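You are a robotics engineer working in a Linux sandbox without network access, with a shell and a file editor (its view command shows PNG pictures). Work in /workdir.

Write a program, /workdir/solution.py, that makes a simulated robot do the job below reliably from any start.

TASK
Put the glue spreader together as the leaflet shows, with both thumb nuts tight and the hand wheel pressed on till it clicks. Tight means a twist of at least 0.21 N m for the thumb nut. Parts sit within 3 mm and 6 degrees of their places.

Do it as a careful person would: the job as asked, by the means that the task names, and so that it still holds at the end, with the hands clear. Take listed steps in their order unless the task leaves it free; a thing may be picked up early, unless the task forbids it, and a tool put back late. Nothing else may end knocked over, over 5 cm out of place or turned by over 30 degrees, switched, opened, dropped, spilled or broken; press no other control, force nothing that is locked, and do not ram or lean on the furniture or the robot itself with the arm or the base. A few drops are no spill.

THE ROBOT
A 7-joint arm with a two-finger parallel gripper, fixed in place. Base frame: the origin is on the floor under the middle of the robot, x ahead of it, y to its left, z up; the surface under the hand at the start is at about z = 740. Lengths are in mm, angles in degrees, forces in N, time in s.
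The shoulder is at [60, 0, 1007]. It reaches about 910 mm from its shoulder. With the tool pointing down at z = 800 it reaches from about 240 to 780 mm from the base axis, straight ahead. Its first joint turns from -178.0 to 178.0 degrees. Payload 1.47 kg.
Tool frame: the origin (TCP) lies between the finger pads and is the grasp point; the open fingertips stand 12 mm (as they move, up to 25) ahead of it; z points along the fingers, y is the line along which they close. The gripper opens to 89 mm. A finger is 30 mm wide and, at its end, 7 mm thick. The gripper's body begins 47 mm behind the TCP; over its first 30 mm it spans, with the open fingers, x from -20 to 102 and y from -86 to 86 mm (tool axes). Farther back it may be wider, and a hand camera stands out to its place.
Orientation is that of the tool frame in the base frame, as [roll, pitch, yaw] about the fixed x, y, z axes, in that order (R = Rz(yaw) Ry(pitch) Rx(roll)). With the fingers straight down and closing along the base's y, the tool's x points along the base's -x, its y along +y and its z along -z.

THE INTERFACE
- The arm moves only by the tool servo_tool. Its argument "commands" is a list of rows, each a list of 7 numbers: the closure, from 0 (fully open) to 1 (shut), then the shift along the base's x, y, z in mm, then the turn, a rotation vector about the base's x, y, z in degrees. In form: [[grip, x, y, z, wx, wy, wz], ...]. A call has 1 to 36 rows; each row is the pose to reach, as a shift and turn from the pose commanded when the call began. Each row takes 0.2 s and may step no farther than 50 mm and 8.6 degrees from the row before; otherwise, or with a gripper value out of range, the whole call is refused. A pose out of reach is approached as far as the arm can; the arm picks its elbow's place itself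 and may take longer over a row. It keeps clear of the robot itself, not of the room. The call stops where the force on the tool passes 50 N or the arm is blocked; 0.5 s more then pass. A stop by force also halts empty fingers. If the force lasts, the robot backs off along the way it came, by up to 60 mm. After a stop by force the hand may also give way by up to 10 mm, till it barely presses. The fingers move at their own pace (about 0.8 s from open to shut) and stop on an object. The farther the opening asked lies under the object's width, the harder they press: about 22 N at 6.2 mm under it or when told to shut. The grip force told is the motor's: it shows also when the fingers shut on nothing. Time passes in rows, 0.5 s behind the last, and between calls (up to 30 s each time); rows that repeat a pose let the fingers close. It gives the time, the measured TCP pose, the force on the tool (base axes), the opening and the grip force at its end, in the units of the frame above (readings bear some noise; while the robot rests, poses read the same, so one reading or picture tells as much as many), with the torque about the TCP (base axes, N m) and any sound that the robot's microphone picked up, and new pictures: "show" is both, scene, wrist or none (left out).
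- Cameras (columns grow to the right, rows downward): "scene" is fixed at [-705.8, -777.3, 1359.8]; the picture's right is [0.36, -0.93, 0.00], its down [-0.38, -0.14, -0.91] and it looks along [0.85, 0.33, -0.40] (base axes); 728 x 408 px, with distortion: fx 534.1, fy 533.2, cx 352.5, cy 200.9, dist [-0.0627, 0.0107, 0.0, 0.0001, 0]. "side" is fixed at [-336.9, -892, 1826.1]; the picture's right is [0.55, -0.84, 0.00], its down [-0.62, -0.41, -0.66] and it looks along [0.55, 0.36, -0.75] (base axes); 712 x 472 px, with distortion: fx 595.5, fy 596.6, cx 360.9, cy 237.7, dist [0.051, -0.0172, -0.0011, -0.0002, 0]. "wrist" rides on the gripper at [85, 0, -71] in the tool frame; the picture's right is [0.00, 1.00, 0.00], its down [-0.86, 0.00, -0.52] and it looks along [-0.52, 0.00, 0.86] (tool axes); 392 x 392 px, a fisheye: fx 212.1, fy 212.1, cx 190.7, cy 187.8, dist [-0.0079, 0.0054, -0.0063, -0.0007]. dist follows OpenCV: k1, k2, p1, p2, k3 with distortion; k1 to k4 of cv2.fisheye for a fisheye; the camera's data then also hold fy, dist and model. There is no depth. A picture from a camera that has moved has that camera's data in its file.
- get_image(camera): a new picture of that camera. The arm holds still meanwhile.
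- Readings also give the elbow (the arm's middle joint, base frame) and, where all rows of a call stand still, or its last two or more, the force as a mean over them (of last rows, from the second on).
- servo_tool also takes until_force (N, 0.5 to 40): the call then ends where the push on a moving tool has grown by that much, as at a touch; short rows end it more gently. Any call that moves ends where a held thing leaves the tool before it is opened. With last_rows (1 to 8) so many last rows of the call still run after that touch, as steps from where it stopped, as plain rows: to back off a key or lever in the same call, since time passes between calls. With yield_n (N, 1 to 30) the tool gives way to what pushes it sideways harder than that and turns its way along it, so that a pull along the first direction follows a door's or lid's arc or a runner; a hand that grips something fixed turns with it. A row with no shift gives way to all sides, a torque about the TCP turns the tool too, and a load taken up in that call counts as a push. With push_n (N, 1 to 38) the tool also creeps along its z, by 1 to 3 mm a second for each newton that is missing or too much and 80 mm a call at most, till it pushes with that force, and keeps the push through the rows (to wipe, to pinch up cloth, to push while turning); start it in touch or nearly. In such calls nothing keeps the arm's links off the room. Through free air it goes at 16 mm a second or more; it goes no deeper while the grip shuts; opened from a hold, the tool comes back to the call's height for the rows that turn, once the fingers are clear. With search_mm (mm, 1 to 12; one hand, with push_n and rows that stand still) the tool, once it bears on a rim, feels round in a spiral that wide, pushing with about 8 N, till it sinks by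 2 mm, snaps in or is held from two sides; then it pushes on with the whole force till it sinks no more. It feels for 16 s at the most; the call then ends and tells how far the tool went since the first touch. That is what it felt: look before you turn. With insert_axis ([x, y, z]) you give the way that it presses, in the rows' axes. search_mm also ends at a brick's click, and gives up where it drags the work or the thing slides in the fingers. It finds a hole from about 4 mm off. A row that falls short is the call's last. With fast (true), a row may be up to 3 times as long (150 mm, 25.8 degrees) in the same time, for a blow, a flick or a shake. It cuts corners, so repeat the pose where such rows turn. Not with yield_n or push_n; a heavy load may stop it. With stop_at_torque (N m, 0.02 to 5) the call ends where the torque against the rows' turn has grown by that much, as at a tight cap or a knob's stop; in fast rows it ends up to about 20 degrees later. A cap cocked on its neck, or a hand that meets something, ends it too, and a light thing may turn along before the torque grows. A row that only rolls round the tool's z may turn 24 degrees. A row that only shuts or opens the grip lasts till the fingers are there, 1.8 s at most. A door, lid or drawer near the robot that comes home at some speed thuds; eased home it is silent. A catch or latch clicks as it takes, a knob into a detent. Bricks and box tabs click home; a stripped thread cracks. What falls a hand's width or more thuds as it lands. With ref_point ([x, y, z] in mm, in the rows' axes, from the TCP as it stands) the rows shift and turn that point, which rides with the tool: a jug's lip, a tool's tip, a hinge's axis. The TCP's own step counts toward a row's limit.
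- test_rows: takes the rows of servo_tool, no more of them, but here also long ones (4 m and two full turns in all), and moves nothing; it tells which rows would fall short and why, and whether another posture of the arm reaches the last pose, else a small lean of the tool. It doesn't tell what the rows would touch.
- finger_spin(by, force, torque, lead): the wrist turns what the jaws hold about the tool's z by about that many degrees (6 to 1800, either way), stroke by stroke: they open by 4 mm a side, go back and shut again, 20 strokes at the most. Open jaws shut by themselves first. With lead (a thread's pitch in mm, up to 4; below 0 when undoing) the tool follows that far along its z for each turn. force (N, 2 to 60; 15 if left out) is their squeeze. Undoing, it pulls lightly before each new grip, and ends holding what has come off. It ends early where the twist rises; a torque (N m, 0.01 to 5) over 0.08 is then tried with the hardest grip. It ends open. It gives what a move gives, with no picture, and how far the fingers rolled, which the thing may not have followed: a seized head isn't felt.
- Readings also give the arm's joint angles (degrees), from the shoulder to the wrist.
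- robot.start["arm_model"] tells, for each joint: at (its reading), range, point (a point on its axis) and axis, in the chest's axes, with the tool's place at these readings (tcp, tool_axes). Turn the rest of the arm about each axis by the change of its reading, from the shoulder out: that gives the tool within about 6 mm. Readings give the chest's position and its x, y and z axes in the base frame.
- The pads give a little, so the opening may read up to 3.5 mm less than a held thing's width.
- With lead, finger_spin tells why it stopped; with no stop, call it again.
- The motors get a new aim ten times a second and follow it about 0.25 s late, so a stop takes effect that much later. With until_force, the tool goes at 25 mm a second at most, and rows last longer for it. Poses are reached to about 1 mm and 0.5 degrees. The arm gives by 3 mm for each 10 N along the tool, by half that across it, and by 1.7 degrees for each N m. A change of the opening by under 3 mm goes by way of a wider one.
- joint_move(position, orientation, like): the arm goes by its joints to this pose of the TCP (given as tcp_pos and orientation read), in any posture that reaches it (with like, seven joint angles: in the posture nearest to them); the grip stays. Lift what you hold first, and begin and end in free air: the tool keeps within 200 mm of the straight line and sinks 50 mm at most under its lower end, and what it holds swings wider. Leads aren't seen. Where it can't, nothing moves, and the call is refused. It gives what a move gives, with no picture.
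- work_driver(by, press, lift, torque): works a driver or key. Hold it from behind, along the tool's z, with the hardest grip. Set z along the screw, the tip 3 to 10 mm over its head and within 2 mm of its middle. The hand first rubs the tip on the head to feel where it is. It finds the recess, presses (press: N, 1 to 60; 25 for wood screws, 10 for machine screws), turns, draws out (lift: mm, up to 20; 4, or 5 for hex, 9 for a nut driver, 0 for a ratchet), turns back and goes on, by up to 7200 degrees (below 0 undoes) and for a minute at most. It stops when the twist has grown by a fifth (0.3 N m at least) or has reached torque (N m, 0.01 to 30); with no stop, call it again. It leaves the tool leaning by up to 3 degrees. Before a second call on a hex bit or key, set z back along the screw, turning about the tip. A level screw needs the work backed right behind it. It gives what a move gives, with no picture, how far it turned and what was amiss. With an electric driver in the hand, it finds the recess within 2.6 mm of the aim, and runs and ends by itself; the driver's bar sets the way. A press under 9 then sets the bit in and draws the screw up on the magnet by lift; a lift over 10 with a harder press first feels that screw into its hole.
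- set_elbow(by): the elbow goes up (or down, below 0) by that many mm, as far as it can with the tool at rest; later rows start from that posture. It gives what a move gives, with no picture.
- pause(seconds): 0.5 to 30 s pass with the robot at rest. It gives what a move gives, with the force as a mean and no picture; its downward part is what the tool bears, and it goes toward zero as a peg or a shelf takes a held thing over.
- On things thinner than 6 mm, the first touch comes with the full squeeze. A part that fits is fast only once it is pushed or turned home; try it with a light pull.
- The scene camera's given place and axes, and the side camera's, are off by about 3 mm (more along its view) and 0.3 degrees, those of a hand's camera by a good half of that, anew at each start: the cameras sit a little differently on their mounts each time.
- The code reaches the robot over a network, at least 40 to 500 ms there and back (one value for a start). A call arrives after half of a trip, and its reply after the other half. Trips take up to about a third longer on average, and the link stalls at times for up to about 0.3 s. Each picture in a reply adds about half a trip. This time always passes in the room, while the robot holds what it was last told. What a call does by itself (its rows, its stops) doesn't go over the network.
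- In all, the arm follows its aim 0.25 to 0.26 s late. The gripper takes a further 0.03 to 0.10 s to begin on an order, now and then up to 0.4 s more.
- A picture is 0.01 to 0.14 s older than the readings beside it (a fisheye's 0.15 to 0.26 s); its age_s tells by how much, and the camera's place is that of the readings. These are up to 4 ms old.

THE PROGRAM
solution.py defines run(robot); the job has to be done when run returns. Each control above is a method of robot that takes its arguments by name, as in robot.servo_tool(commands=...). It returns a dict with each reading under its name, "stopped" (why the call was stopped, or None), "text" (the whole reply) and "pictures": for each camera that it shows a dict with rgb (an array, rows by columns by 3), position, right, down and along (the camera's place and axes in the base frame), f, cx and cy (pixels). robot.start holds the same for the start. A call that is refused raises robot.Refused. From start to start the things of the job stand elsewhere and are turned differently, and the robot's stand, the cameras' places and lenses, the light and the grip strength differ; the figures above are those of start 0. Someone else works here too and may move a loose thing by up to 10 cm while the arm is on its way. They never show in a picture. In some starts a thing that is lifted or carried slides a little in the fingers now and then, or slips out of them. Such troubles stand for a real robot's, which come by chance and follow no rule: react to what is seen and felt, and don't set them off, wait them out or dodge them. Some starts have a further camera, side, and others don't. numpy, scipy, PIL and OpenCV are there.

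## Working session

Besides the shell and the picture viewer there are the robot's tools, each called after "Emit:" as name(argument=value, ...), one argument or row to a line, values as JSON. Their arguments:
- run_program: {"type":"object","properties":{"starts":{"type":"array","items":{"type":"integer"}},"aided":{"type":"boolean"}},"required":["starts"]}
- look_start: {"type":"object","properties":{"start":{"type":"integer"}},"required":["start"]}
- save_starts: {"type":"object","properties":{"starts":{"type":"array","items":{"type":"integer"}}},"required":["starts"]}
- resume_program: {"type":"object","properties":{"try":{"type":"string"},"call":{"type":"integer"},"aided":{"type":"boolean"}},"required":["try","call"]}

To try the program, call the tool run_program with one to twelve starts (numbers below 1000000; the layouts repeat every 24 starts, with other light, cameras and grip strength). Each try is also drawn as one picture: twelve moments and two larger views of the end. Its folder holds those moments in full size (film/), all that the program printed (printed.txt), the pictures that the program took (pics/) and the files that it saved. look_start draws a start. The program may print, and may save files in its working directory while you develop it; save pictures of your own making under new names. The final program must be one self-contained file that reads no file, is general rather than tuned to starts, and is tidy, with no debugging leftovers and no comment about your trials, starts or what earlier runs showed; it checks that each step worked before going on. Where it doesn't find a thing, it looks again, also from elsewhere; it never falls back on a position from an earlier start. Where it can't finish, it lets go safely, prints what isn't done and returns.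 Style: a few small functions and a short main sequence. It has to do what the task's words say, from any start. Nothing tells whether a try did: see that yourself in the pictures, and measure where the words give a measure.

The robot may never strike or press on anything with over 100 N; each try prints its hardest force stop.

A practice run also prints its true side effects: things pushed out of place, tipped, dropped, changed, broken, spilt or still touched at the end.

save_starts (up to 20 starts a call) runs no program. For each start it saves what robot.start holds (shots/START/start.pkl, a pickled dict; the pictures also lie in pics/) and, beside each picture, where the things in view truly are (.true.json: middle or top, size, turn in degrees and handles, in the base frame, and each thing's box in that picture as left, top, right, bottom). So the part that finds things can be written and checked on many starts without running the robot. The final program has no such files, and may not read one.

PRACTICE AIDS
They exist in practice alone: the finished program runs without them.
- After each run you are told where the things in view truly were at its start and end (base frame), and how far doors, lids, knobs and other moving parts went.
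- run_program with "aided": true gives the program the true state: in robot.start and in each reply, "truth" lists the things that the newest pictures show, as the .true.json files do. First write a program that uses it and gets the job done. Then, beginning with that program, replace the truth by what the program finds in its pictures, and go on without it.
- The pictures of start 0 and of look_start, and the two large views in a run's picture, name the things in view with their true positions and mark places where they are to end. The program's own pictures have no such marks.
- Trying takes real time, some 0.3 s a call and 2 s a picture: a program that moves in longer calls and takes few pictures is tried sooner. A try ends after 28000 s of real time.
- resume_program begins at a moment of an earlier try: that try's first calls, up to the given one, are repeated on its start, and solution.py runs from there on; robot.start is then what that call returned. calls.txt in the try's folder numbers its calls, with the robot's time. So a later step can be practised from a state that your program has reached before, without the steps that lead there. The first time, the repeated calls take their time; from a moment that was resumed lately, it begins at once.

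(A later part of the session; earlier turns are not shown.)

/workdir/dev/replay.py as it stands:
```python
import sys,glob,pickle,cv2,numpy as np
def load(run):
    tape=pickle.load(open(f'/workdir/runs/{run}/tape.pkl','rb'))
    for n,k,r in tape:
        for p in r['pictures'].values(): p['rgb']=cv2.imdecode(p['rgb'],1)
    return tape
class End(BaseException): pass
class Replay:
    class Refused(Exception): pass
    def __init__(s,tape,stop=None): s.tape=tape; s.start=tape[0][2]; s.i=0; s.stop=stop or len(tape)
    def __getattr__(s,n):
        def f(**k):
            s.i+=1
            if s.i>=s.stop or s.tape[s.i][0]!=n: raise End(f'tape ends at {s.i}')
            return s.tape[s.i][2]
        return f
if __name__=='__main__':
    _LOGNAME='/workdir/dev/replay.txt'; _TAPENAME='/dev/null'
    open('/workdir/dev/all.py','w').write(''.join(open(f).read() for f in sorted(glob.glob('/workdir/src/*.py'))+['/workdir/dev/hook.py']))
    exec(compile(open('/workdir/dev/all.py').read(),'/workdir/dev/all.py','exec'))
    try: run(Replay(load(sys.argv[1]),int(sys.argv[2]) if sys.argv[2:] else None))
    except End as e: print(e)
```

View /workdir/dev/m.png

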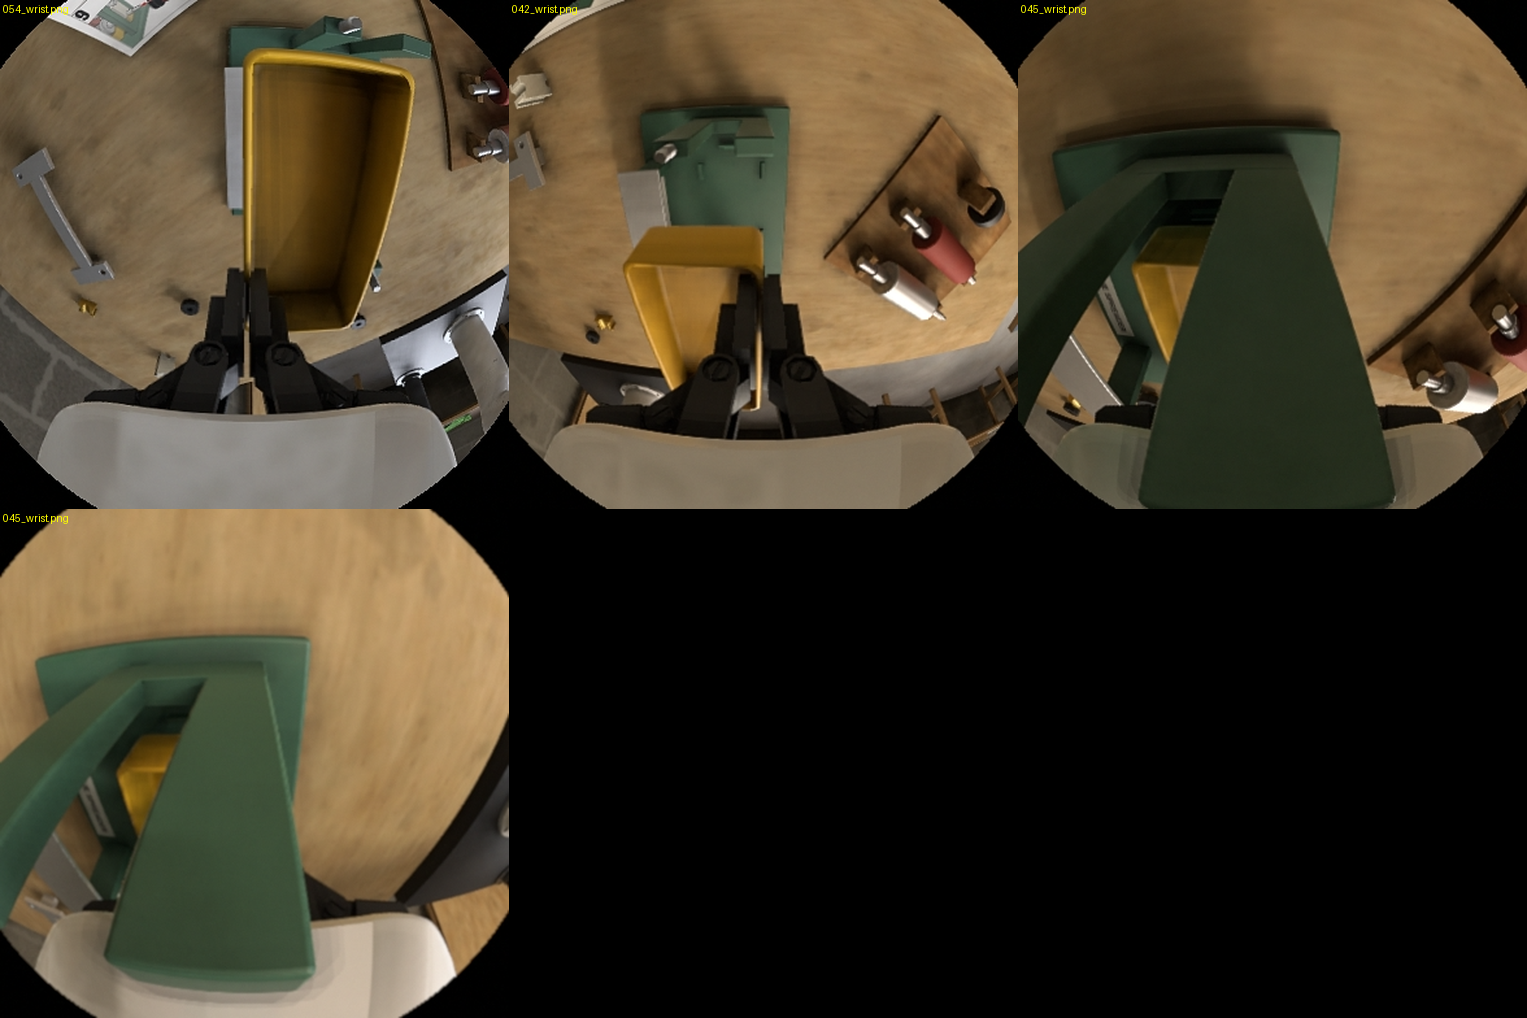

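```bash
cd /workdir && python3 - <<'E'
import sys; sys.path.insert(0,'dev')
import replay
t=replay.load('015_start24')
print([ (k, v) for n,_,r in t if 'heard' in r.get('text','') for k,v in r.items() if k not in ('text','pictures')][:30])
print([ {k:v for k,v in r.items() if k not in ('pictures',)} for n,_,r in t if n=='finger_spin'][-1])
print(t[0][2]['arm_model'])
E
grep -E "finge|heard|TOUCH|press_on|>> feel" runs/015_start24/log.txt | cut -c1-260
```

```text
[]
{'stopped': 'the twist at the wrist rose to the torque asked for', 'text': 't: 861.2\ntcp_pos: [494.8, -324.6, 921.9]\norientation: [-172.5, 7.4, -1.3]\ncontact_force: [0.4, -0.4, -0.2]\nmean force: [-0.01, 0.08, -0.17]\nft_torque: [0.02, 0.01, 0.01]\nwidth: 41.9\ngrip_force: 0.1\njoint angles: [90.5, -57.3, -97.3, 87.0, -50.0, 93.4, -4.3]\nelbow: [113.6, -249.7, 1159.9]\nchest position: [0.1, -0.0, 1007.0]\nchest axes: [[1.0, 0.0, 0.0], [0.0, 1.0, 0.0], [0.0, 0.0, 1.0]]\nfingers rolled: 223.0\nstrokes: 4\nstopped: the twist at the wrist rose to the torque asked for', 't': 861.2, 'tcp_pos': [494.8, -324.6, 921.9], 'orientation': [-172.5, 7.4, -1.3], 'contact_force': [0.4, -0.4, -0.2], 'mean force': [-0.01, 0.08, -0.17], 'ft_torque': [0.02, 0.01, 0.01], 'width': 41.9, 'grip_force': 0.1, 'joint angles': [90.5, -57.3, -97.3, 87.0, -50.0, 93.4, -4.3], 'elbow': [113.6, -249.7, 1159.9], 'chest position': [0.1, -0.0, 1007.0], 'chest axes': [[1.0, 0.0, 0.0], [0.0, 1.0, 0.0], [0.0, 0.0, 1.0]], 'fingers rolled': 223.0, 'strokes': 4, 'truth': [{'name': 'spreader frame', 'centre': [432.0, -389.0, 819.0], 'size': [216.0, 158.0, 158.0], 'yaw': -135.0, 'tilt': 0, 'foot_top_z': [740.0, 897.0]}, {'name': 'glue pan', 'centre': [446.0, -403.0, 769.0], 'size': [126.0, 58.0, 32.0], 'yaw': 45.0, 'tilt': 0, 'foot_top_z': [753.0, 785.0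]}, {'name': 'brass bearing', 'centre': [509.0, -339.0, 789.0], 'size': [21.0, 34.0, 18.0], 'yaw': -135.0, 'tilt': 0, 'foot_top_z': [780.0, 798.0]}, {'name': 'tall bearing', 'centre': [509.0, -339.0, 823.0], 'size': [21.0, 34.0, 50.0], 'yaw': -135.0, 'tilt': 0, 'foot_top_z': [798.0, 848.0]}, {'name': 'brass bearing', 'centre': [382.0, -467.0, 789.0], 'size': [21.0, 34.0, 18.0], 'yaw': 44.0, 'tilt': 0, 'foot_top_z': [780.0, 798.0]}, {'name': 'tall bearing', 'centre': [382.0, -466.0, 823.0], 'size': [21.0, 34.0, 50.0], 'yaw': 45.0, 'tilt': 0, 'foot_top_z': [798.0, 848.0]}, {'name': 'grooved roller', 'centre': [438.0, -411.0, 798.0], 'size': [48.0, 48.0, 232.0], 'yaw': 135.0, 'tilt': 90, 'foot_top_z': [770.0, 825.0]}, {'name': 'rubber roller', 'centre': [445.0, -403.0, 848.0], 'size': [48.0, 48.0, 208.0], 'yaw': 135.0, 'tilt': 90, 'foot_top_z': [821.0, 876.0]}, {'name': 'top bridge', 'centre': [445.0, -404.0, 870.0], 'size': [210.0, 74.0, 30.0], 'yaw': 45.0, 'tilt': 0, 'foot_top_z': [855.0, 885.0]}, {'name': 'thumb nut', 'centre': [400.0, -484.0, 894.0], 'size': [30.0, 30.0, 17.0], 'yaw': 165.0, 'tilt': 0, 'foot_top_z': [885.0, 902.0]}, {'name': 'thumb nut', 'centre': [492.0, -322.0, 894.0], 'size': [30.0, 30.0, 17.0], 'yaw': 20.0, 'tilt': 0, 'foot_top_z': [885.0, 902.0]}, {'name': 'hand wheel', 'centre': [294.0, -627.0, 787.0], 'size': [56.0, 56.0, 34.0], 'yaw': 81.0, 'tilt': 90, 'foot_top_z': [759.0, 815.0]}, {'name': 'draining rack', 'centre': [226.0, -585.0, 771.0], 'size': [250.0, 240.0, 62.0], 'yaw': -122.0, 'tilt': 0, 'foot_top_z': [740.0, 802.0]}, {'name': 'leaflet', 'centre': [795.0, -636.0, 873.0], 'size': [420.0, 193.0, 265.0], 'yaw': -130.0, 'tilt': 0, 'foot_top_z': [740.0, 1005.0]}]}
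{'at': [-76.0, -20.55, -0.01, 123.88, -0.02, 76.67, 103.97], 'range': [[-175.0, 175.0], [-116.0, 118.0], [-175.0, 175.0], [-3.0, 181.0], [-175.0, 175.0], [-95.0, 178.0], [-175.0, 175.0]], 'point': [[60.0, 0.0, 0.0], [60.0, 0.0, 0.0], [35.1, 99.8, 274.4], [47.0, 52.1, 292.8], [131.9, -288.6, 289.2], [131.9, -288.6, 289.2], [150.2, -362.4, 192.2]], 'axis': [[0.0, 0.0, 1.0], [0.9703, 0.2419, 0.0], [-0.0849, 0.3406, 0.9364], [0.9703, 0.2417, 0.0001], [0.2352, -0.9442, -0.2306], [0.9703, 0.2418, -0.0003], [-0.0003, 0.0, -1.0]], 'slides': [False, False, False, False, False, False, False], 'tcp': [150.2, -362.4, 42.4], 'tool_axes': [[-1.0, -0.0004, 0.0003], [-0.0004, 1.0, 0.0], [-0.0003, 0.0, -1.0]]}
>> feel_in 2.5
>> feel_in 2.5
   #66 t=153 servo 14r g1.00 d[-0.1, -0.1, -12.2] {'until_force': 5} -> [379.9, -465.2, 911.9] F [-0.4, 1.2, 0.3] w 21.1 stopped in row 12: TOUCH
>> feel_in 2.5
   #94 t=211 servo 13r g1.00 d[-0.1, 0.0, -11.9] {'until_force': 5} -> [512.2, -341.6, 906.2] F [-1.3, 0.2, 0.7] w 21.2 stopped in row 9: TOUCH
>> feel_in 2.5
>> feel_in 2.5
   #140 t=307 servo 13r g1.00 d[0.0, 0.2, -12.0] {'until_force': 5} -> [382.5, -467.1, 933.3] F [-0.4, -0.5, 1.0] w 20.7 stopped in row 11: TOUCH
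>> feel_in 2.5
>> feel_in 2.5
>> feel_in 2.5
>> feel_in 9.5
   #230 t=490 servo 14r g1.00 d[0.2, 0.0, -12.1] {'until_force': 5} -> [399.9, -484.5, 923.0] F [1.2, -0.3, -0.3] w 29.5 stopped in row 10: TOUCH
   #231 t=552 finge  {'by': 1080, 'force': 15, 'torque': 0.3, 'lead': 1.25} -> [400.1, -484.9, 918.9] F [-0.5, -1.0, 0.9] w 44.1 mean force: [-0.05, -0.16, -0.03] fingers rolled: 1060.0 strokes: 7
   #232 t=613 finge  {'by': 1080, 'force': 15, 'torque': 0.3, 'lead': 1.25} -> [399.6, -484.5, 915.5] F [-0.7, -0.8, 0.2] w 42.1 mean force: [0.01, 0.02, 0.09] fingers rolled: 890.0 strokes: 6
   #233 t=655 finge  {'by': 1080, 'force': 15, 'torque': 0.3, 'lead': 1.25} -> [400.4, -485.5, 915.9] F [0.0, 1.1, 0.7] w 42.1 mean force: [0.07, 0.17, 0.36] fingers rolled: 249.0 strokes: 5 stopped: the twist at the wrist rose to the torque asked for
>> feel_in 9.5
   #255 t=699 servo 14r g1.00 d[0.0, 0.0, -12.3] {'until_force': 5} -> [492.9, -322.8, 927.8] F [1.1, -0.7, 0.4] w 29.8 stopped in row 8: TOUCH
   #257 t=704 servo 14r g1.00 d[0.1, -0.1, -12.1] {'until_force': 5} -> [493.3, -323.3, 923.7] F [1.4, -2.5, 0.2] w 29.8 stopped in row 13: TOUCH
   #258 t=767 finge  {'by': 1080, 'force': 15, 'torque': 0.3, 'lead': 1.25} -> [493.3, -323.9, 924.6] F [-0.1, 0.6, 0.4] w 45.0 mean force: [0.23, -0.3, -0.07] fingers rolled: 1040.0 strokes: 7
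   #259 t=827 finge  {'by': 1080, 'force': 15, 'torque': 0.3, 'lead': 1.25} -> [493.1, -324.7, 921.7] F [-0.3, 0.9, -0.3] w 42.4 mean force: [-0.31, -0.09, -0.04] fingers rolled: 900.0 strokes: 6
   #260 t=861 finge  {'by': 1080, 'force': 15, 'torque': 0.3, 'lead': 1.25} -> [494.8, -324.6, 921.9] F [0.4, -0.4, -0.2] w 41.9 mean force: [-0.01, 0.08, -0.17] fingers rolled: 223.0 strokes: 4 stopped: the twist at the wrist rose to the torque asked for
>> feel_in 12
>> press_on
```

```bash
cd /workdir && cat build.sh && wc -l src/*.py dev/*.py && cat src/10_geometry.py src/20_shapes.py src/30_parts.py
```

```text
#!/bin/bash
cd /workdir
if [ "$1" = final ]; then cat src/*.py > solution.py; else cat src/*.py dev/hook.py > solution.py; fi
python3 -m py_compile solution.py && rm -rf __pycache__ && wc -l solution.py
   72 src/10_geometry.py
  109 src/20_shapes.py
  134 src/30_parts.py
  153 src/40_vision.py
   48 src/45_find.py
   89 src/50_arm.py
  159 src/60_cell.py
   76 src/70_plan.py
  139 src/80_job.py
    8 dev/crops.py
   84 dev/dimfit.py
   11 dev/ex1.py
   29 dev/ex2.py
   13 dev/ex3.py
   22 dev/ex4.py
   23 dev/ex5.py
   15 dev/ex6.py
   16 dev/ex7.py
   63 dev/exlib.py
   20 dev/fit_frame.py
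   45 dev/fit_parts.py
   29 dev/geo.py
   54 dev/hook.py
   10 dev/kin0.py
   27 dev/lay.py
   15 dev/lib.py
   14 dev/mont.py
   22 dev/replay.py
   25 dev/t.py
   16 dev/t2.py
   13 dev/t3.py
   15 dev/t4.py
   16 dev/t5.py
   13 dev/t6.py
   20 dev/tr.py
 1617 total
import functools
import itertools
from collections import namedtuple

import cv2
import numpy as np
from scipy.spatial.transform import Rotation

# ---------------------------------------------------------------- geometry

X, Y, Z = np.eye(3)


def rot(vector):
    """Rotation matrix of a rotation vector in degrees."""
    return cv2.Rodrigues(np.radians(np.asarray(vector, float)))[0]


def rot_vector(matrix):
    return np.degrees(Rotation.from_matrix(matrix).as_rotvec())


def pose(position=(0, 0, 0), turn=(0, 0, 0)):
    """4x4 pose from a position and a rotation vector or matrix."""
    result = np.eye(4)
    result[:3, :3] = rot(turn) if np.ndim(turn) == 1 else turn
    result[:3, 3] = position
    return result


def inv(T):
    return pose(-T[:3, :3].T @ T[:3, 3], T[:3, :3].T)


def apply(T, points):
    return np.asarray(points, float) @ T[:3, :3].T + T[:3, 3]


def shifted(T, shift):
    return pose(T[:3, 3] + shift, T[:3, :3])


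def turned(T, turn, about=None):
    """T turned by a rotation vector in base axes, about a point or its own origin."""
    about = T[:3, 3] if about is None else np.asarray(about, float)
    return pose(about, turn) @ shifted(T, -about)


def norm(v):
    return np.linalg.norm(v, axis=-1)


def unit(v):
    return v / (np.linalg.norm(v, axis=-1, keepdims=True) + 1e-12)


def bearing_of(v):
    return np.degrees(np.arctan2(v[1], v[0]))


def heading(angle):
    return rot(Z * angle)[:, 0]


def wrap(angle, period=360):
    return (angle + period / 2) % period - period / 2


def angle_between(a, b):
    return np.degrees(np.arccos(np.clip(unit(a) @ unit(b), -1, 1)))


# ---------------------------------------------------------------- shapes

class Solid:
    """Convex body between two rings of corners; a smooth one shows only its outline."""

    def __init__(self, low, high, smooth=False, drawn=True):
        middle = (low.mean(0) + high.mean(0)) / 2
        after, high_after = np.roll(low, -1, 0), np.roll(high, -1, 0)
        sides = unit(np.cross(after - low, high - low))
        sides *= np.sign(((low - middle) * sides).sum(1))[:, None]
        cap = np.tile(unit(high.mean(0) - low.mean(0)), (len(low), 1))
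        self.normals = np.r_[sides, cap[:1], -cap[:1]]
        self.offsets = (self.normals * np.r_[low, high[:1], low[:1]]).sum(1)
        self.corners = np.r_[low, high]
        self.skin = np.concatenate([self.corners, (low + high) / 2, (low + after) / 2, (high + high_after) / 2])
        self.edges = [(low, after, sides, -cap, False), (high, high_after, sides, cap, False),
                      (low, high, sides, np.roll(sides, 1, 0), smooth)] if drawn else []

    def depth(self, points):
        """How far points lie inside (below 0: outside)."""
        return (self.offsets - points @ self.normals.T).min(-1)

    def crossing(self, origin, rays):
        """Where the rays origin + t * ray enter and leave the body."""
        rate = rays @ self.normals.T
        t = (self.offsets - origin @ self.normals.T) / np.where(abs(rate) < 1e-9, 1e-9, rate)
        return np.where(rate <= -1e-9, t, -np.inf).max(1), np.where(rate > -1e-9, t, np.inf).min(1)


def ring(centre, radius, axis=2, corners=48, arc=(0, 360)):
    angles = np.radians(np.linspace(*arc, corners + 1))
    flat = np.c_[radius * np.cos(angles), radius * np.sin(angles), 0 * angles]
    return np.roll(flat, axis + 1, 1) + centre


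def box(xs, ys, zs, drawn=True):
    outline = [(xs[i], ys[j]) for i, j in ((0, 0), (1, 0), (1, 1), (0, 1))]
    return Solid(*(np.c_[outline, np.full(4, z)].astype(float) for z in zs), drawn=drawn)


def rod(axis, span, radius, at=(0, 0, 0), end_radius=None, corners=48):
    ends = [np.add(at, np.eye(3)[axis] * s) for s in span]
    radii = radius, end_radius or radius
    return Solid(*(ring(e, r, axis, corners)[:-1] for e, r in zip(ends, radii)), smooth=corners > 12)


def mark(line, normal):
    """A line on a face, such as the rim of a hole."""
    normals = np.tile(normal, (len(line) - 1, 1)).astype(float)
    return line[:-1], line[1:], normals, normals, False


class Shape:
    """A part as a set of solids, with points spread along its edges."""

    def __init__(self, solids, marks=(), step=3.0):
        self.solids = solids
        groups = [(e, s) for s in solids for e in s.edges] + [(m, None) for m in marks]
        columns = []
        for (start, end, left, right, smooth), owner in groups:
            length = norm(end - start)
            count = np.maximum(1, np.round(length / step)).astype(int)
            edge = np.repeat(np.arange(len(count)), count)
            share = np.concatenate([(np.arange(n) + 0.5) / n for n in count])
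            points = start[edge] + share[:, None] * (end - start)[edge]
            free = np.ones(len(edge), bool)
            for other in solids:
                if owner is not None and other is not owner:
                    free &= other.depth(points) < -0.2
            free &= (length[edge] > step / 2) | (edge % max(1, int(step / length.mean())) == 0)
            columns.append([c[free] for c in (points, unit(end - start)[edge], left[edge], right[edge],
                                              np.full(len(edge), smooth))])
        self.points, self.tangents, self.left, self.right, self.smooth = map(np.concatenate, zip(*columns))
        self.corners = np.concatenate([s.corners for s in solids])
        self.middle, self.half = (self.corners.min(0) + self.corners.max(0)) / 2, np.ptp(self.corners, axis=0) / 2
        self.radius = norm(self.corners - self.middle).max()
        probes = np.concatenate([self.corners, self.points])
        self.probes = probes[np.unique(np.round(probes / 4), axis=0, return_index=True)[1]]

    def touches(self, points, margin):
        points = points[(abs(points - self.middle) < self.half + margin).all(1)]
        return len(points) > 0 and any(solid.depth(points).max() > -margin for solid in self.solids)

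    def hides(self, eye, points, margin=1.0):
        """Which points the shape hides from the eye (all in the shape's axes)."""
        rays = points - eye
        hidden, length = np.zeros(len(points), bool), norm(rays)
        if not (norm(np.cross(self.middle - eye, rays)) < self.radius * length).any():
            return hidden
        for solid in self.solids:
            enter, leave = solid.crossing(eye, rays)
            hidden |= ((np.minimum(leave, 1) - enter) * length > margin) & (enter > 0)
        return hidden

    def seen_from(self, eye):
        """Indices of the edge points that an eye sees."""
        rays = unit(eye - self.points)
        left, right = (rays * self.left).sum(1), (rays * self.right).sum(1)
        shown = np.flatnonzero(np.where(self.smooth, left * right < 0, np.maximum(left, right) > 0.05))
        return shown[~self.hides(eye, self.points[shown], np.where(self.smooth[shown], 6, 1))]


def collide(a, at_a, b, at_b, margin):
    a_in_b = inv(at_b) @ at_a
    if norm(apply(a_in_b, a.middle) - b.middle) > a.radius + b.radius + margin:
        return False
    return b.touches(apply(a_in_b, a.probes), margin) or a.touches(apply(inv(a_in_b), b.probes), margin)


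# ---------------------------------------------------------------- the parts
# The frame's axes: x along the rollers toward the hand wheel, y away from the feed table,
# z up from the bench. All other parts have their x along the frame's x when they are fitted.

BENCH = 740.0
POST_X, POST_TOP, STUD_Y, STUD_TOP = 90.3, 137.5, 25.0, 157.0
SIDES = (1, -1)


def frame_shape():
    solids = [box((-108, 108), (-98, 60), (0, 12)), box((-62, 62), (-97, -56), (77, 80.3))]
    for s in SIDES:
        xs = (s * (POST_X - 5.9), s * (POST_X + 5.9))
        solids += [box(xs, (t * 13.7, t * 37), (12, POST_TOP)) for t in SIDES]
        solids += [box(xs, (-13.7, 13.7), (12, 40)), box((s * 45, s * 55), (-89.7, -66.6), (12, 77)),
                   rod(2, (POST_TOP, STUD_TOP), 3.9, (s * POST_X, s * STUD_Y, 0), corners=24)]
    return Shape(solids)


def pan_shape():
    solids = [box((-61, 61), (-27, 27), (0, 2), drawn=False)]
    for s in SIDES:
        solids += [box((-58, 58), (s * 27, s * 29), (0, 32)), box((s * 61, s * 63), (-24, 24), (0, 32))]
    return Shape(solids)


def bearing_shape(height):
    solids, marks = [box((-10.6, 10.6), (-6.7, 6.7), (1, height - 6.7), drawn=False)], []
    for s in SIDES:
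        solids += [box((s * 6.7, s * 10.6), (t * 6.7, t * 17), (0, height)) for t in SIDES]
        solids += [box((-6.7, 6.7), (s * 6.7, s * 13), (0, height))]
        marks += [mark(ring((s * 10.6, 0, height), 6.7, 0, 12, (180, 360)), X * s),
                  mark(ring((s * 10.6, 0, 0), 6.7, 0, 12, (0, 180)) * (1, 1, height > 30), X * s)]
    return Shape(solids, marks, step=1.5)


def roller_shape(driven):
    solids = [rod(0, (-55, 55), 23.9), rod(0, (-104, -78), 5.9), rod(0, (78, 112 if driven else 104), 5.9)]
    solids += [rod(0, (s * 55, s * 78), 8.9) for s in SIDES] + [rod(0, (112, 128), 3.9)] * driven
    return Shape(solids)


def bridge_shape():
    solids, marks = [box((-75.5, 75.5), (-11.5, 11.5), (22, 30))], []
    for s in SIDES:
        solids += [box((s * 75.5, s * 105), (-36.8, 36.8), (22, 30)), box((s * 85, s * 96), (-12, 12), (0, 22))]
        marks += [mark(ring((s * POST_X, s * STUD_Y, 30), 5.1, corners=16), Z)]
    return Shape(solids, marks)


def nut_shape():
    knob = Solid(*(ring(Z * z, 15, corners=10, arc=(18, 378))[:-1] for z in (5.8, 17)))
    return Shape([knob, rod(2, (0, 5.8), 8.5)], [mark(ring(Z * 17, 4.7, corners=16), Z)], step=1.5)


def wheel_shape():
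    knob = -20 * Z
    return Shape([rod(0, (-5.5, 5.5), 28), rod(0, (-10, -5.5), 10), rod(0, (5.5, 15), 2.5, knob, 5),
                  rod(0, (15, 23.5), 5, knob)], step=2)


def leaflet_shape():
    side = np.array([(0, 0, 0), (0, 111, 275), (0, 130, 0)], float)
    sheet = np.array([side[j] + 210 * s * X for j, s in ((0, 1), (1, 1), (1, -1), (0, -1), (0, 1))])
    return Shape([Solid(side - 210 * X, side + 210 * X, drawn=False)], [mark(sheet, unit(Z * 111 - Y * 275))], step=8)


def rack_shape():
    rests = [box((s * 85, s * 95), (y - 12, y + 12), (8, 40)) for s in SIDES for y in (0, -80)]
    return Shape([box((-125, 125), (-116, 124), (0, 8)), box((-32, -22), (69, 99), (8, 62)), *rests], step=5)


def grips(sites, bites, tilts=(0, 8, 16, 24, 32, 40, 48, 56)):
    """Tool poses in a part's axes, from sites (point, closing axis, width, cost) on it."""
    result = []
    for (point, closing, width, cost), tilt, side in itertools.product(sites, {*tilts, *np.negative(tilts)}, SIDES):
        along, across = rot(closing * tilt) @ -Z, closing * side
        for rank, bite in enumerate(bites):
            tool = pose(point + along * (bite - tip_reach(width)), np.c_[np.cross(across, along), across, along])
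            result.append(Grip(tool, width, cost + rank / 2))
    return result


def tip_reach(opening):
    """How far the fingertips stand ahead of the TCP."""
    return np.sqrt(55.0 ** 2 - (opening / 2 - 9) ** 2) - 30


@functools.cache
def hand_shape(opening):
    """The gripper with its camera, in tool axes."""
    def slab(xs, ys, z):
        return box(xs, ys, (z, z + 1)).corners[:4]

    tip, pad = tip_reach(opening), opening / 2
    solids = [Solid(slab((-20, 29), (-50, 50), -46), slab((-38, 38), (-50, 50), -150)),
              rod(2, (-260, -150), 48, corners=12), box((-58, -25), (-17, 17), (-117, -75)),
              box((75, 111), (-15, 15), (-96, -60)), box((38, 75), (-6, 6), (-122, -88))]
    for s in SIDES:
        def span(inner, outer):
            return s * (pad + inner), s * (pad + outer)
        solids += [Solid(slab((-15, 15), span(0, 7), tip), slab((-15, 15), span(0, 13), tip - 37)),
                   Solid(slab((-15, 15), span(3, 19), tip - 37), slab((-15, 15), span(3, 48), tip - 68))]
    return Shape(solids, step=6)


Grip = namedtuple("Grip", "tool width cost")
Part = namedtuple("Part", "shape colour twins grips", defaults=([np.eye(4)], []))  # twins: poses that look the same
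HALF_TURNS = [pose(turn=Z * a) for a in (0, 180)]
SPINS = [pose(turn=X * a) for a in range(-50, 51, 10)]
PAN_SITES = ([((x, s * 28, 24), Y, 2, 1 + abs(x) / 30) for x in (0, 38, -38) for s in SIDES]
             + [((s * 62, 0, 24), X, 2, 3) for s in SIDES] + [((x, 0, 24), Y, 58, abs(x) / 30) for x in (0, 38, -38)])
ROLLER_GRIPS = grips([((x, 0, 0), Y, 48, abs(x) / 5) for x in (0, 10, -10)], (9, 6), (0, 8, 16, 24, 32))
BRIDGE_SITES = ([((x, 0, 26), Y, 23, abs(x) / 15) for x in (0, 25, -25, 50, -50)]
                + [((s * POST_X, t * 29, 26), X, 29.5, 8) for s in SIDES for t in SIDES])
PARTS = {
    "leaflet": Part(leaflet_shape(), "white"),
    "rack": Part(rack_shape(), "wood"),
    "frame": Part(frame_shape(), "green"),
    "pan": Part(pan_shape(), "yellow", HALF_TURNS, grips(PAN_SITES, (0, -2), (0, 3, 12, 24, 32, 40, 48, 56))),
    "brass bearing": Part(bearing_shape(18), "yellow", HALF_TURNS,
                          grips([((0, 0, 11), X, 21.2, 0), ((0, 0, 11), Y, 34, 1)], (5, 1))),
    "tall bearing": Part(bearing_shape(50), "pale", HALF_TURNS,
                         grips([((0, 0, 42), X, 21.2, 0), ((0, 0, 42), Y, 34, 1)], (9, 6))),
    "grooved roller": Part(roller_shape(True), "pale", SPINS, ROLLER_GRIPS),
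    "rubber roller": Part(roller_shape(False), "red", [h @ s for h in HALF_TURNS for s in SPINS], ROLLER_GRIPS),
    "bridge": Part(bridge_shape(), "pale", HALF_TURNS, grips(BRIDGE_SITES, (9, 5))),
    "thumb nut": Part(nut_shape(), "dark", [pose(turn=Z * a) for a in range(0, 180, 36)],
                      grips([((0, 0, 11), X, 28.5, 0)], (5, 1))),
    "hand wheel": Part(wheel_shape(), "dark", SPINS,
                       grips([((x, 0, 0), Y, 56, x / 6) for x in (0, 4, 8)], (10, 6), (0, 8, 14, 20, 26, 32))),
}
```

```bash
cd /workdir && cat src/40_vision.py src/45_find.py src/50_arm.py
```

```text
# ---------------------------------------------------------------- seeing

# Ranges of log(red / green), log(blue / green) and log(green), each counted from the bench's own.
COLOURS = {"green": ((-9, -0.65), (-0.1, 1.2), (-9, 9)), "yellow": ((-0.25, 0.8), (-9, -0.4), (-9, 9)),
           "red": ((0.8, 9), (-0.2, 9), (-9, 9)), "pale": ((-0.8, 0.1), (0.3, 1.3), (-1.6, 9)),
           "dark": ((-0.62, 0.2), (0.25, 1.3), (-9, -0.5)), "wood": ((-0.15, 0.5), (-0.4, 0.25), (-9, 9)),
           "white": ((-0.8, 0.1), (0.3, 1.3), (0.2, 9))}
ON_BENCH = np.array([50, 50, 0.02, 0.01, 0.01, 30])  # how far a fit may shift (mm) and turn (degrees) a thing
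Mask = namedtuple("Mask", "patches sizes centres")  # patches: a number for each pixel, 0 for other colours, -1 if hidden


class View:
    """One picture of the hand's fisheye camera."""

    def __init__(self, picture, tool, opening):
        self.light = (picture["rgb"].astype(np.float32) / 255) ** 2.2
        logs = np.log(cv2.GaussianBlur(self.light, (0, 0), 0.8) + 0.002)
        self.tint = logs[..., [0, 2, 1]] - logs[..., 1:2] * (1, 1, 0)
        axes = np.array([picture[k] for k in ("right", "down", "along")], float).T
        self.told = self.eye = pose(picture["position"], Rotation.from_matrix(axes).as_matrix())
        self.focal, self.centre = np.array([[picture["f"], picture["fy"]], [picture["cx"], picture["cy"]]], float)
        self.bend = [*picture["dist"][::-1], 1]
        self.tool, self.size = tool, np.array(self.light.shape[1::-1])
        self.pixels = np.dstack(np.meshgrid(*map(np.arange, self.size)))
        far = self.eye[:3, 3] + 300 * self.rays(self.pixels[1::3, 1::3])
        hand = hand_shape(round(opening)).hides(apply(inv(tool), self.eye[:3, 3]), apply(inv(tool), far.reshape(-1, 3)))
        hand = cv2.resize(hand.reshape(far.shape[:2]).astype(np.uint8), self.size, interpolation=cv2.INTER_NEAREST)
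        self.open = (norm(self.pixels - self.centre) < self.focal[0]) & (cv2.dilate(hand, np.ones((7, 7))) == 0)
        self.opening = opening

    def project(self, points):
        local = apply(inv(self.eye), points)
        off_axis = norm(local[..., :2]) + 1e-9
        angle = np.minimum(np.arctan2(off_axis, local[..., 2]), 1.35)
        return self.centre + self.focal * local[..., :2] * (angle * np.polyval(self.bend, angle ** 2) / off_axis)[..., None]

    def rays(self, pixels):
        flat = (np.asarray(pixels, float) - self.centre) / self.focal
        bent = angle = norm(flat) + 1e-9
        for _ in range(3):
            angle = bent / np.polyval(self.bend, np.minimum(angle, 1.1) ** 2)
        return np.concatenate([flat * (np.sin(angle) / bent)[..., None], np.cos(angle)[..., None]], -1) @ self.eye[:3, :3].T

    def on_level(self, pixels, height):
        rays = self.rays(pixels)
        return self.eye[:3, 3] + rays * ((height - self.eye[2, 3]) / np.minimum(rays[..., 2:], -0.05))

    def coloured(self, colour, bench_tint):
        low, high = np.array(COLOURS[colour]).T + bench_tint
        return ((self.tint > low) & (self.tint < high)).all(-1)

    def outline(self, shape, T):
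        """The pixels that a shape covers."""
        mask = np.zeros(self.size[::-1], np.uint8)
        for solid in shape.solids:
            corners = np.round(16 * self.project(apply(T, solid.skin))).astype(np.int32)
            cv2.fillConvexPoly(mask, cv2.convexHull(corners), 1, shift=4)
        return mask > 0

    def edge_offsets(self, pixels, normals, reach):
        """How far along each normal the nearest strong edge lies, and its contrast."""
        steps = np.arange(-reach - 1, reach + 1.01, 0.5)
        across = pixels[:, None] + steps[:, None] * normals[:, None]
        lines = [(across + k * normals[:, None, ::-1] * (1, -1)).astype(np.float32) for k in (-1, 0, 1)]
        profile = sum(cv2.remap(self.light, q[..., 0], q[..., 1], cv2.INTER_CUBIC) for q in lines) / 3
        slope, steps = norm(profile[:, 2:] - profile[:, :-2]), steps[1:-1]
        peaks = (slope[:, 1:-1] >= slope[:, 2:]) & (slope[:, 1:-1] > slope[:, :-2])
        merit = peaks * slope[:, 1:-1] * np.exp(-(steps[1:-1] / reach) ** 2)
        row, best = np.arange(len(pixels)), merit.argmax(1) + 1
        before, at, after = (slope[row, best + k] for k in (-1, 0, 1))
        offsets = steps[best] + np.clip(0.25 * (before - after) / (before - 2 * at + after - 1e-9), -0.25, 0.25)
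        return offsets, (merit.max(1) > 0) * 0.6 * at / (norm(profile[row, best + 1]) + 0.02) ** 0.55

    def edges(self, shape, T, covers, reach):
        """A shape's visible edge points, with pixel offset, weight, and pixels gained per mm of shift."""
        eye = self.eye[:3, 3]
        shown = shape.seen_from(apply(inv(T), eye))
        pixels = self.project(apply(T, shape.points[shown]))
        shown = shown[(norm(pixels - self.centre) < self.focal[0]) & ((pixels > 5) & (pixels < self.size - 6)).all(1)]
        for cover, at in [(hand_shape(round(self.opening)), self.tool), *covers]:
            shown = shown[~cover.hides(apply(inv(at), eye), apply(inv(at) @ T, shape.points[shown]))]
        points = apply(T, shape.points[shown])
        if not len(points):
            return points, np.zeros(0), np.zeros(0), points
        pixels = self.project(points)
        flow = np.stack([self.project(points + 0.1 * axis) - pixels for axis in (X, Y, Z)], 1) / 0.1
        normals = unit(np.einsum("ni,nij->nj", shape.tangents[shown] @ T[:3, :3].T, flow))[:, ::-1] * (1, -1)
        offsets, contrast = self.edge_offsets(pixels, normals, reach)
        return points, offsets, np.clip((contrast - 0.008) / 0.04, 0, 1), np.einsum("nij,nj->ni", flow, normals)


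def twist_rows(points, gain, T):
    """How the offsets change as the points shift and turn with the axes T."""
    return np.c_[gain @ T[:3, :3], np.radians(np.cross(points - T[:3, 3], gain)) @ T[:3, :3]]


def robust_solve(rows, offsets, weights, freedom, tolerance, so_far=0):
    """The step that best explains the offsets, given how free each unknown is and how far it has gone."""
    step, weights = np.zeros(rows.shape[1]), weights * min(1, 150 / (weights.sum() + 1))
    for _ in range(6):
        weighted = rows.T * weights / (1 + ((offsets - rows @ step) / tolerance) ** 2)
        step = np.linalg.solve(weighted @ rows + np.diag(freedom ** -2.0), weighted @ offsets - so_far / freedom ** 2)
    return step


def fit(views, shape, T, covers=(), freedom=ON_BENCH, axes=np.eye(3), reaches=(5, 3, 2, 1.5)):
    """Lay a shape's edges on the pictures; returns its pose and the share of edges that match."""
    so_far = np.zeros(6)
    for reach in reaches:
        points, offsets, weights, gain = map(np.concatenate, zip(*(v.edges(shape, T, covers, reach) for v in views)))
        if len(points) < 12:
            return T, 0.0
        pivot = pose(apply(T, shape.middle), axes)
        rows = twist_rows(points, gain, pivot)
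        step = robust_solve(rows, offsets, weights, freedom, max(0.3, reach / 5), so_far)
        T, so_far = pivot @ pose(step[:3], step[3:]) @ inv(pivot) @ T, so_far + step
    return T, float(np.mean(weights * np.exp(-((offsets - rows @ step) / 0.7) ** 2)))


def fit_mount(views, shape, T, covers):
    """Fit the camera's seat on the hand along with the pose of a thing seen from several sides."""
    mount = inv(views[0].told) @ views[0].eye
    for reach in (5, 4, 3, 2, 2, 1.5):
        parts = []
        for view in views:
            view.eye = view.told @ mount
            points, offsets, weights, gain = view.edges(shape, T, covers, reach)
            parts.append((np.c_[twist_rows(points, gain, T), -twist_rows(points, gain, view.eye)], offsets, weights))
        freedom = np.r_[50, 50, 0.01, 0.01, 0.01, 30, [10] * 3, [2] * 3]
        step = robust_solve(*map(np.concatenate, zip(*parts)), freedom, max(0.3, reach / 5))
        T, mount = T @ pose(step[:3], step[3:6]), mount @ pose(step[6:9], step[9:])
    return T, mount


def blobs(view, mask, height, least):
    """Where the patches of a mask lie if they are at this height, largest first."""
    points = view.on_level(mask.centres[1:], height)
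    areas = mask.sizes[1:] * (norm(points - view.eye[:3, 3]) / view.focal[0]) ** 2
    return [points[i] for i in np.argsort(-areas) if areas[i] > least]


def slide_outline(view, evidence, shape, T, reach):
    """Shift a pose so that its outline holds the most evidence and its surround the least."""
    inside = view.outline(shape, T).astype(np.uint8)
    surround = cv2.dilate(inside, np.ones((7, 7))) - inside
    left, top, width, height = cv2.boundingRect(inside + surround)
    if inside.sum() < 20 or not surround.any():
        return T, 0.0
    template = (inside / inside.sum() - 0.7 * surround / surround.sum())[top:top + height, left:left + width]
    window = np.pad(evidence, reach)[top:top + height + 2 * reach, left:left + width + 2 * reach]
    _, score, _, shift = cv2.minMaxLoc(cv2.matchTemplate(window, template.astype(np.float32), cv2.TM_CCORR))
    middle = apply(T, shape.middle)
    return shifted(T, view.on_level(view.project(middle) + shift - reach, middle[2]) - middle), score


def agreement(views, masks, shape, T):
    """How well a pose's outlines match the colour patches that they lie on, from 0 to 1."""
    total, weights = 0, 3
    for view, mask in zip(views, masks):
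        under = mask.patches[view.outline(shape, T)]
        visible, hits = (under >= 0).sum(), under[under > 0]
        total += np.sqrt(visible) * len(hits) / (visible + mask.sizes[np.unique(hits)].sum() - len(hits) + 1)
        weights += np.sqrt(visible)
    return total / weights


def climb(views, masks, shape, T):
    """Shift and turn a pose on the bench for as long as it agrees better."""
    best, step = agreement(views, masks, shape, T), shape.radius / 6
    while step > 2.5:
        moves = [shifted(T, s * step * axis) for s in SIDES for axis in (X, Y)]
        moves += [turned(T, Z * np.degrees(s * step / shape.radius), apply(T, shape.middle)) for s in SIDES]
        scores = [agreement(views, masks, shape, move) for move in moves]
        if max(scores) > best + 0.002:
            best, T = max(scores), moves[np.argmax(scores)]
        else:
            step /= 2
    return T


def search(views, masks, shape, rests, covers, allowed):
    """Every pose in which the pictures may show a shape, as (score, pose), the best first."""
    found, tried, sides = [], [], np.sort(2 * shape.half)
    seeds = [(norm(view.project(point) - view.centre), point, view, mask) for view, mask in zip(views, masks)
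             for point in blobs(view, mask, apply(rests[0], shape.middle)[2], 0.07 * sides[1] * sides[2])]
    for _, point, view, mask in sorted(seeds, key=lambda seed: seed[0]):
        if not allowed(point) or sum(weight for weight, p in tried if norm(p - point) < shape.radius) >= 3:
            continue
        reach = int(4 + 0.5 * shape.radius * view.focal[0] / norm(point - view.eye[:3, 3]))
        evidence = np.float32(np.where(mask.patches < 0, 0.3, mask.patches > 0))
        starts = [shifted(rest, (point - apply(rest, shape.middle)) * (1, 1, 0)) for rest in rests]
        tries = sorted((slide_outline(view, evidence, shape, T, reach) for T in starts), key=lambda t: -t[1])
        nearest = sorted(views, key=lambda v: norm(v.project(point) - v.centre))[:3]
        best = 0
        for T, rough in tries[:4]:
            if rough > max(0.3, tries[0][1] - 0.12):
                T, match = fit(nearest, shape, climb(views, masks, shape, T), covers, reaches=(7, 5, 3, 2, 1.5))
                found.append((match * agreement(views, masks, shape, T), T))
                best = max(best, found[-1][0])
        tried.append((3 if best > 0.3 else 1, point))
    return sorted(found, key=lambda f: -f[0])
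# ---------------------------------------------------------------- the arm

SHOULDER = np.array([60.0, 0.0, 1007.0])
HAND_DOWN = np.diag([1.0, -1.0, -1.0])  # fingers down, camera on the far side
FULL_OPENING = 89.0


class Trouble(Exception):
    """A step did not go as planned."""


def to_polar(T):
    """A tool pose as seen from the shoulder: azimuth, radius, height, two leans and roll."""
    offset = T[:3, 3] - SHOULDER
    azimuth = bearing_of(offset)
    R = rot(-Z * azimuth) @ T[:3, :3] @ HAND_DOWN
    lean = unit(np.cross(Z, R[:, 2])) * angle_between(Z, R[:, 2])
    return np.array([azimuth, norm(offset[:2]), T[2, 3], lean[0], -lean[1], bearing_of(rot(-lean) @ R[:, 0])])


def from_polar(azimuth, radius, height, lean_left=0, lean_out=0, roll=0):
    position = SHOULDER * (1, 1, 0) + radius * heading(azimuth) + Z * height
    return pose(position, rot(Z * azimuth) @ rot((lean_left, -lean_out, 0)) @ rot(Z * roll) @ HAND_DOWN)


def spare_reach(T):
    """How much farther the arm could stretch at this tool pose."""
    to_wrist = T[:3, 3] - 247 * T[:3, 2] - SHOULDER
    along = to_wrist @ T[:3, 2]
    return 648 - np.hypot(along, norm(to_wrist - along * T[:3, 2]) - 76)


def between(a, b, share):
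    turn = rot_vector(b[:3, :3] @ a[:3, :3].T)
    return turned(shifted(a, share * (b[:3, 3] - a[:3, 3])), share * turn)


class Arm:
    def __init__(self, robot):
        self.robot, self.closure = robot, 0.0
        self.note(robot.start)

    def note(self, reply, aim=None):
        """Take in the readings; the measured pose scatters round the commanded one, which rows count from."""
        self.reply, self.width = reply, reply["width"]
        self.pose = pose(reply["tcp_pos"], Rotation.from_euler("xyz", reply["orientation"], True).as_matrix())
        self.aim = self.pose if aim is None or reply["stopped"] else between(aim, self.pose, 0.2)
        return reply

    def follow(self, poses, **options):
        """Run through the poses; returns why the arm stopped early, if it did."""
        for first in range(0, len(poses), 36):
            chunk = poses[first:first + 36]
            rows = [[self.closure, *(T - self.aim)[:3, 3], *rot_vector(T[:3, :3] @ self.aim[:3, :3].T)] for T in chunk]
            if self.note(self.robot.servo_tool(commands=np.array(rows).tolist(), **options), chunk[-1])["stopped"]:
                return self.reply["stopped"]
        return None

    def along(self, way, step, **options):
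        """Follow way(0..1), easing in and out, in rows of at most `step` mm."""
        marks = [way(s) for s in np.linspace(0, 1, 7)]
        rows = 6 * max(max(norm(b[:3, 3] - a[:3, 3]) / step, norm(rot_vector(b[:3, :3] @ a[:3, :3].T)) / 7.5)
                       for a, b in zip(marks, marks[1:]))
        pace = np.r_[0.3, 0.6, np.ones(int(rows)), 0.6, 0.3] if rows > 1 else np.ones(1)
        return self.follow([way(s) for s in np.cumsum(pace) / pace.sum()], **options)

    def line(self, target, step=25, **options):
        start = self.aim
        return self.along(lambda s: between(start, target, s), step, **options)

    def swing(self, target):
        """Move on an arc round the shoulder, without winding the wrist past its stop."""
        start, end = to_polar(self.aim), to_polar(target)
        if abs(start[5]) > 120 and start[5] * self.reply["joint angles"][6] > 0:
            start[5] -= 360 * np.sign(start[5])
        if abs(end[5]) > 174 and end[5] * start[5] < 0:
            end[5] -= 360 * np.sign(end[5])
        return self.along(lambda s: from_polar(*(start + s * (end - start))), 40)

    def set_opening(self, opening):
        self.closure = float(np.clip(1 - opening / FULL_OPENING, 0, 1))
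        self.follow([self.aim])

    def unwind(self, target):
        """Go by the joints into the plain posture with the elbow up."""
        azimuth, _, _, _, lean, roll = to_polar(target)
        angles = Rotation.from_matrix(target[:3, :3]).as_euler("xyz", True)
        self.note(self.robot.joint_move(position=target[:3, 3].tolist(), orientation=angles.tolist(),
                                        like=[azimuth, 10, 0, 90, 0, 80 - lean, -roll]), target)
```

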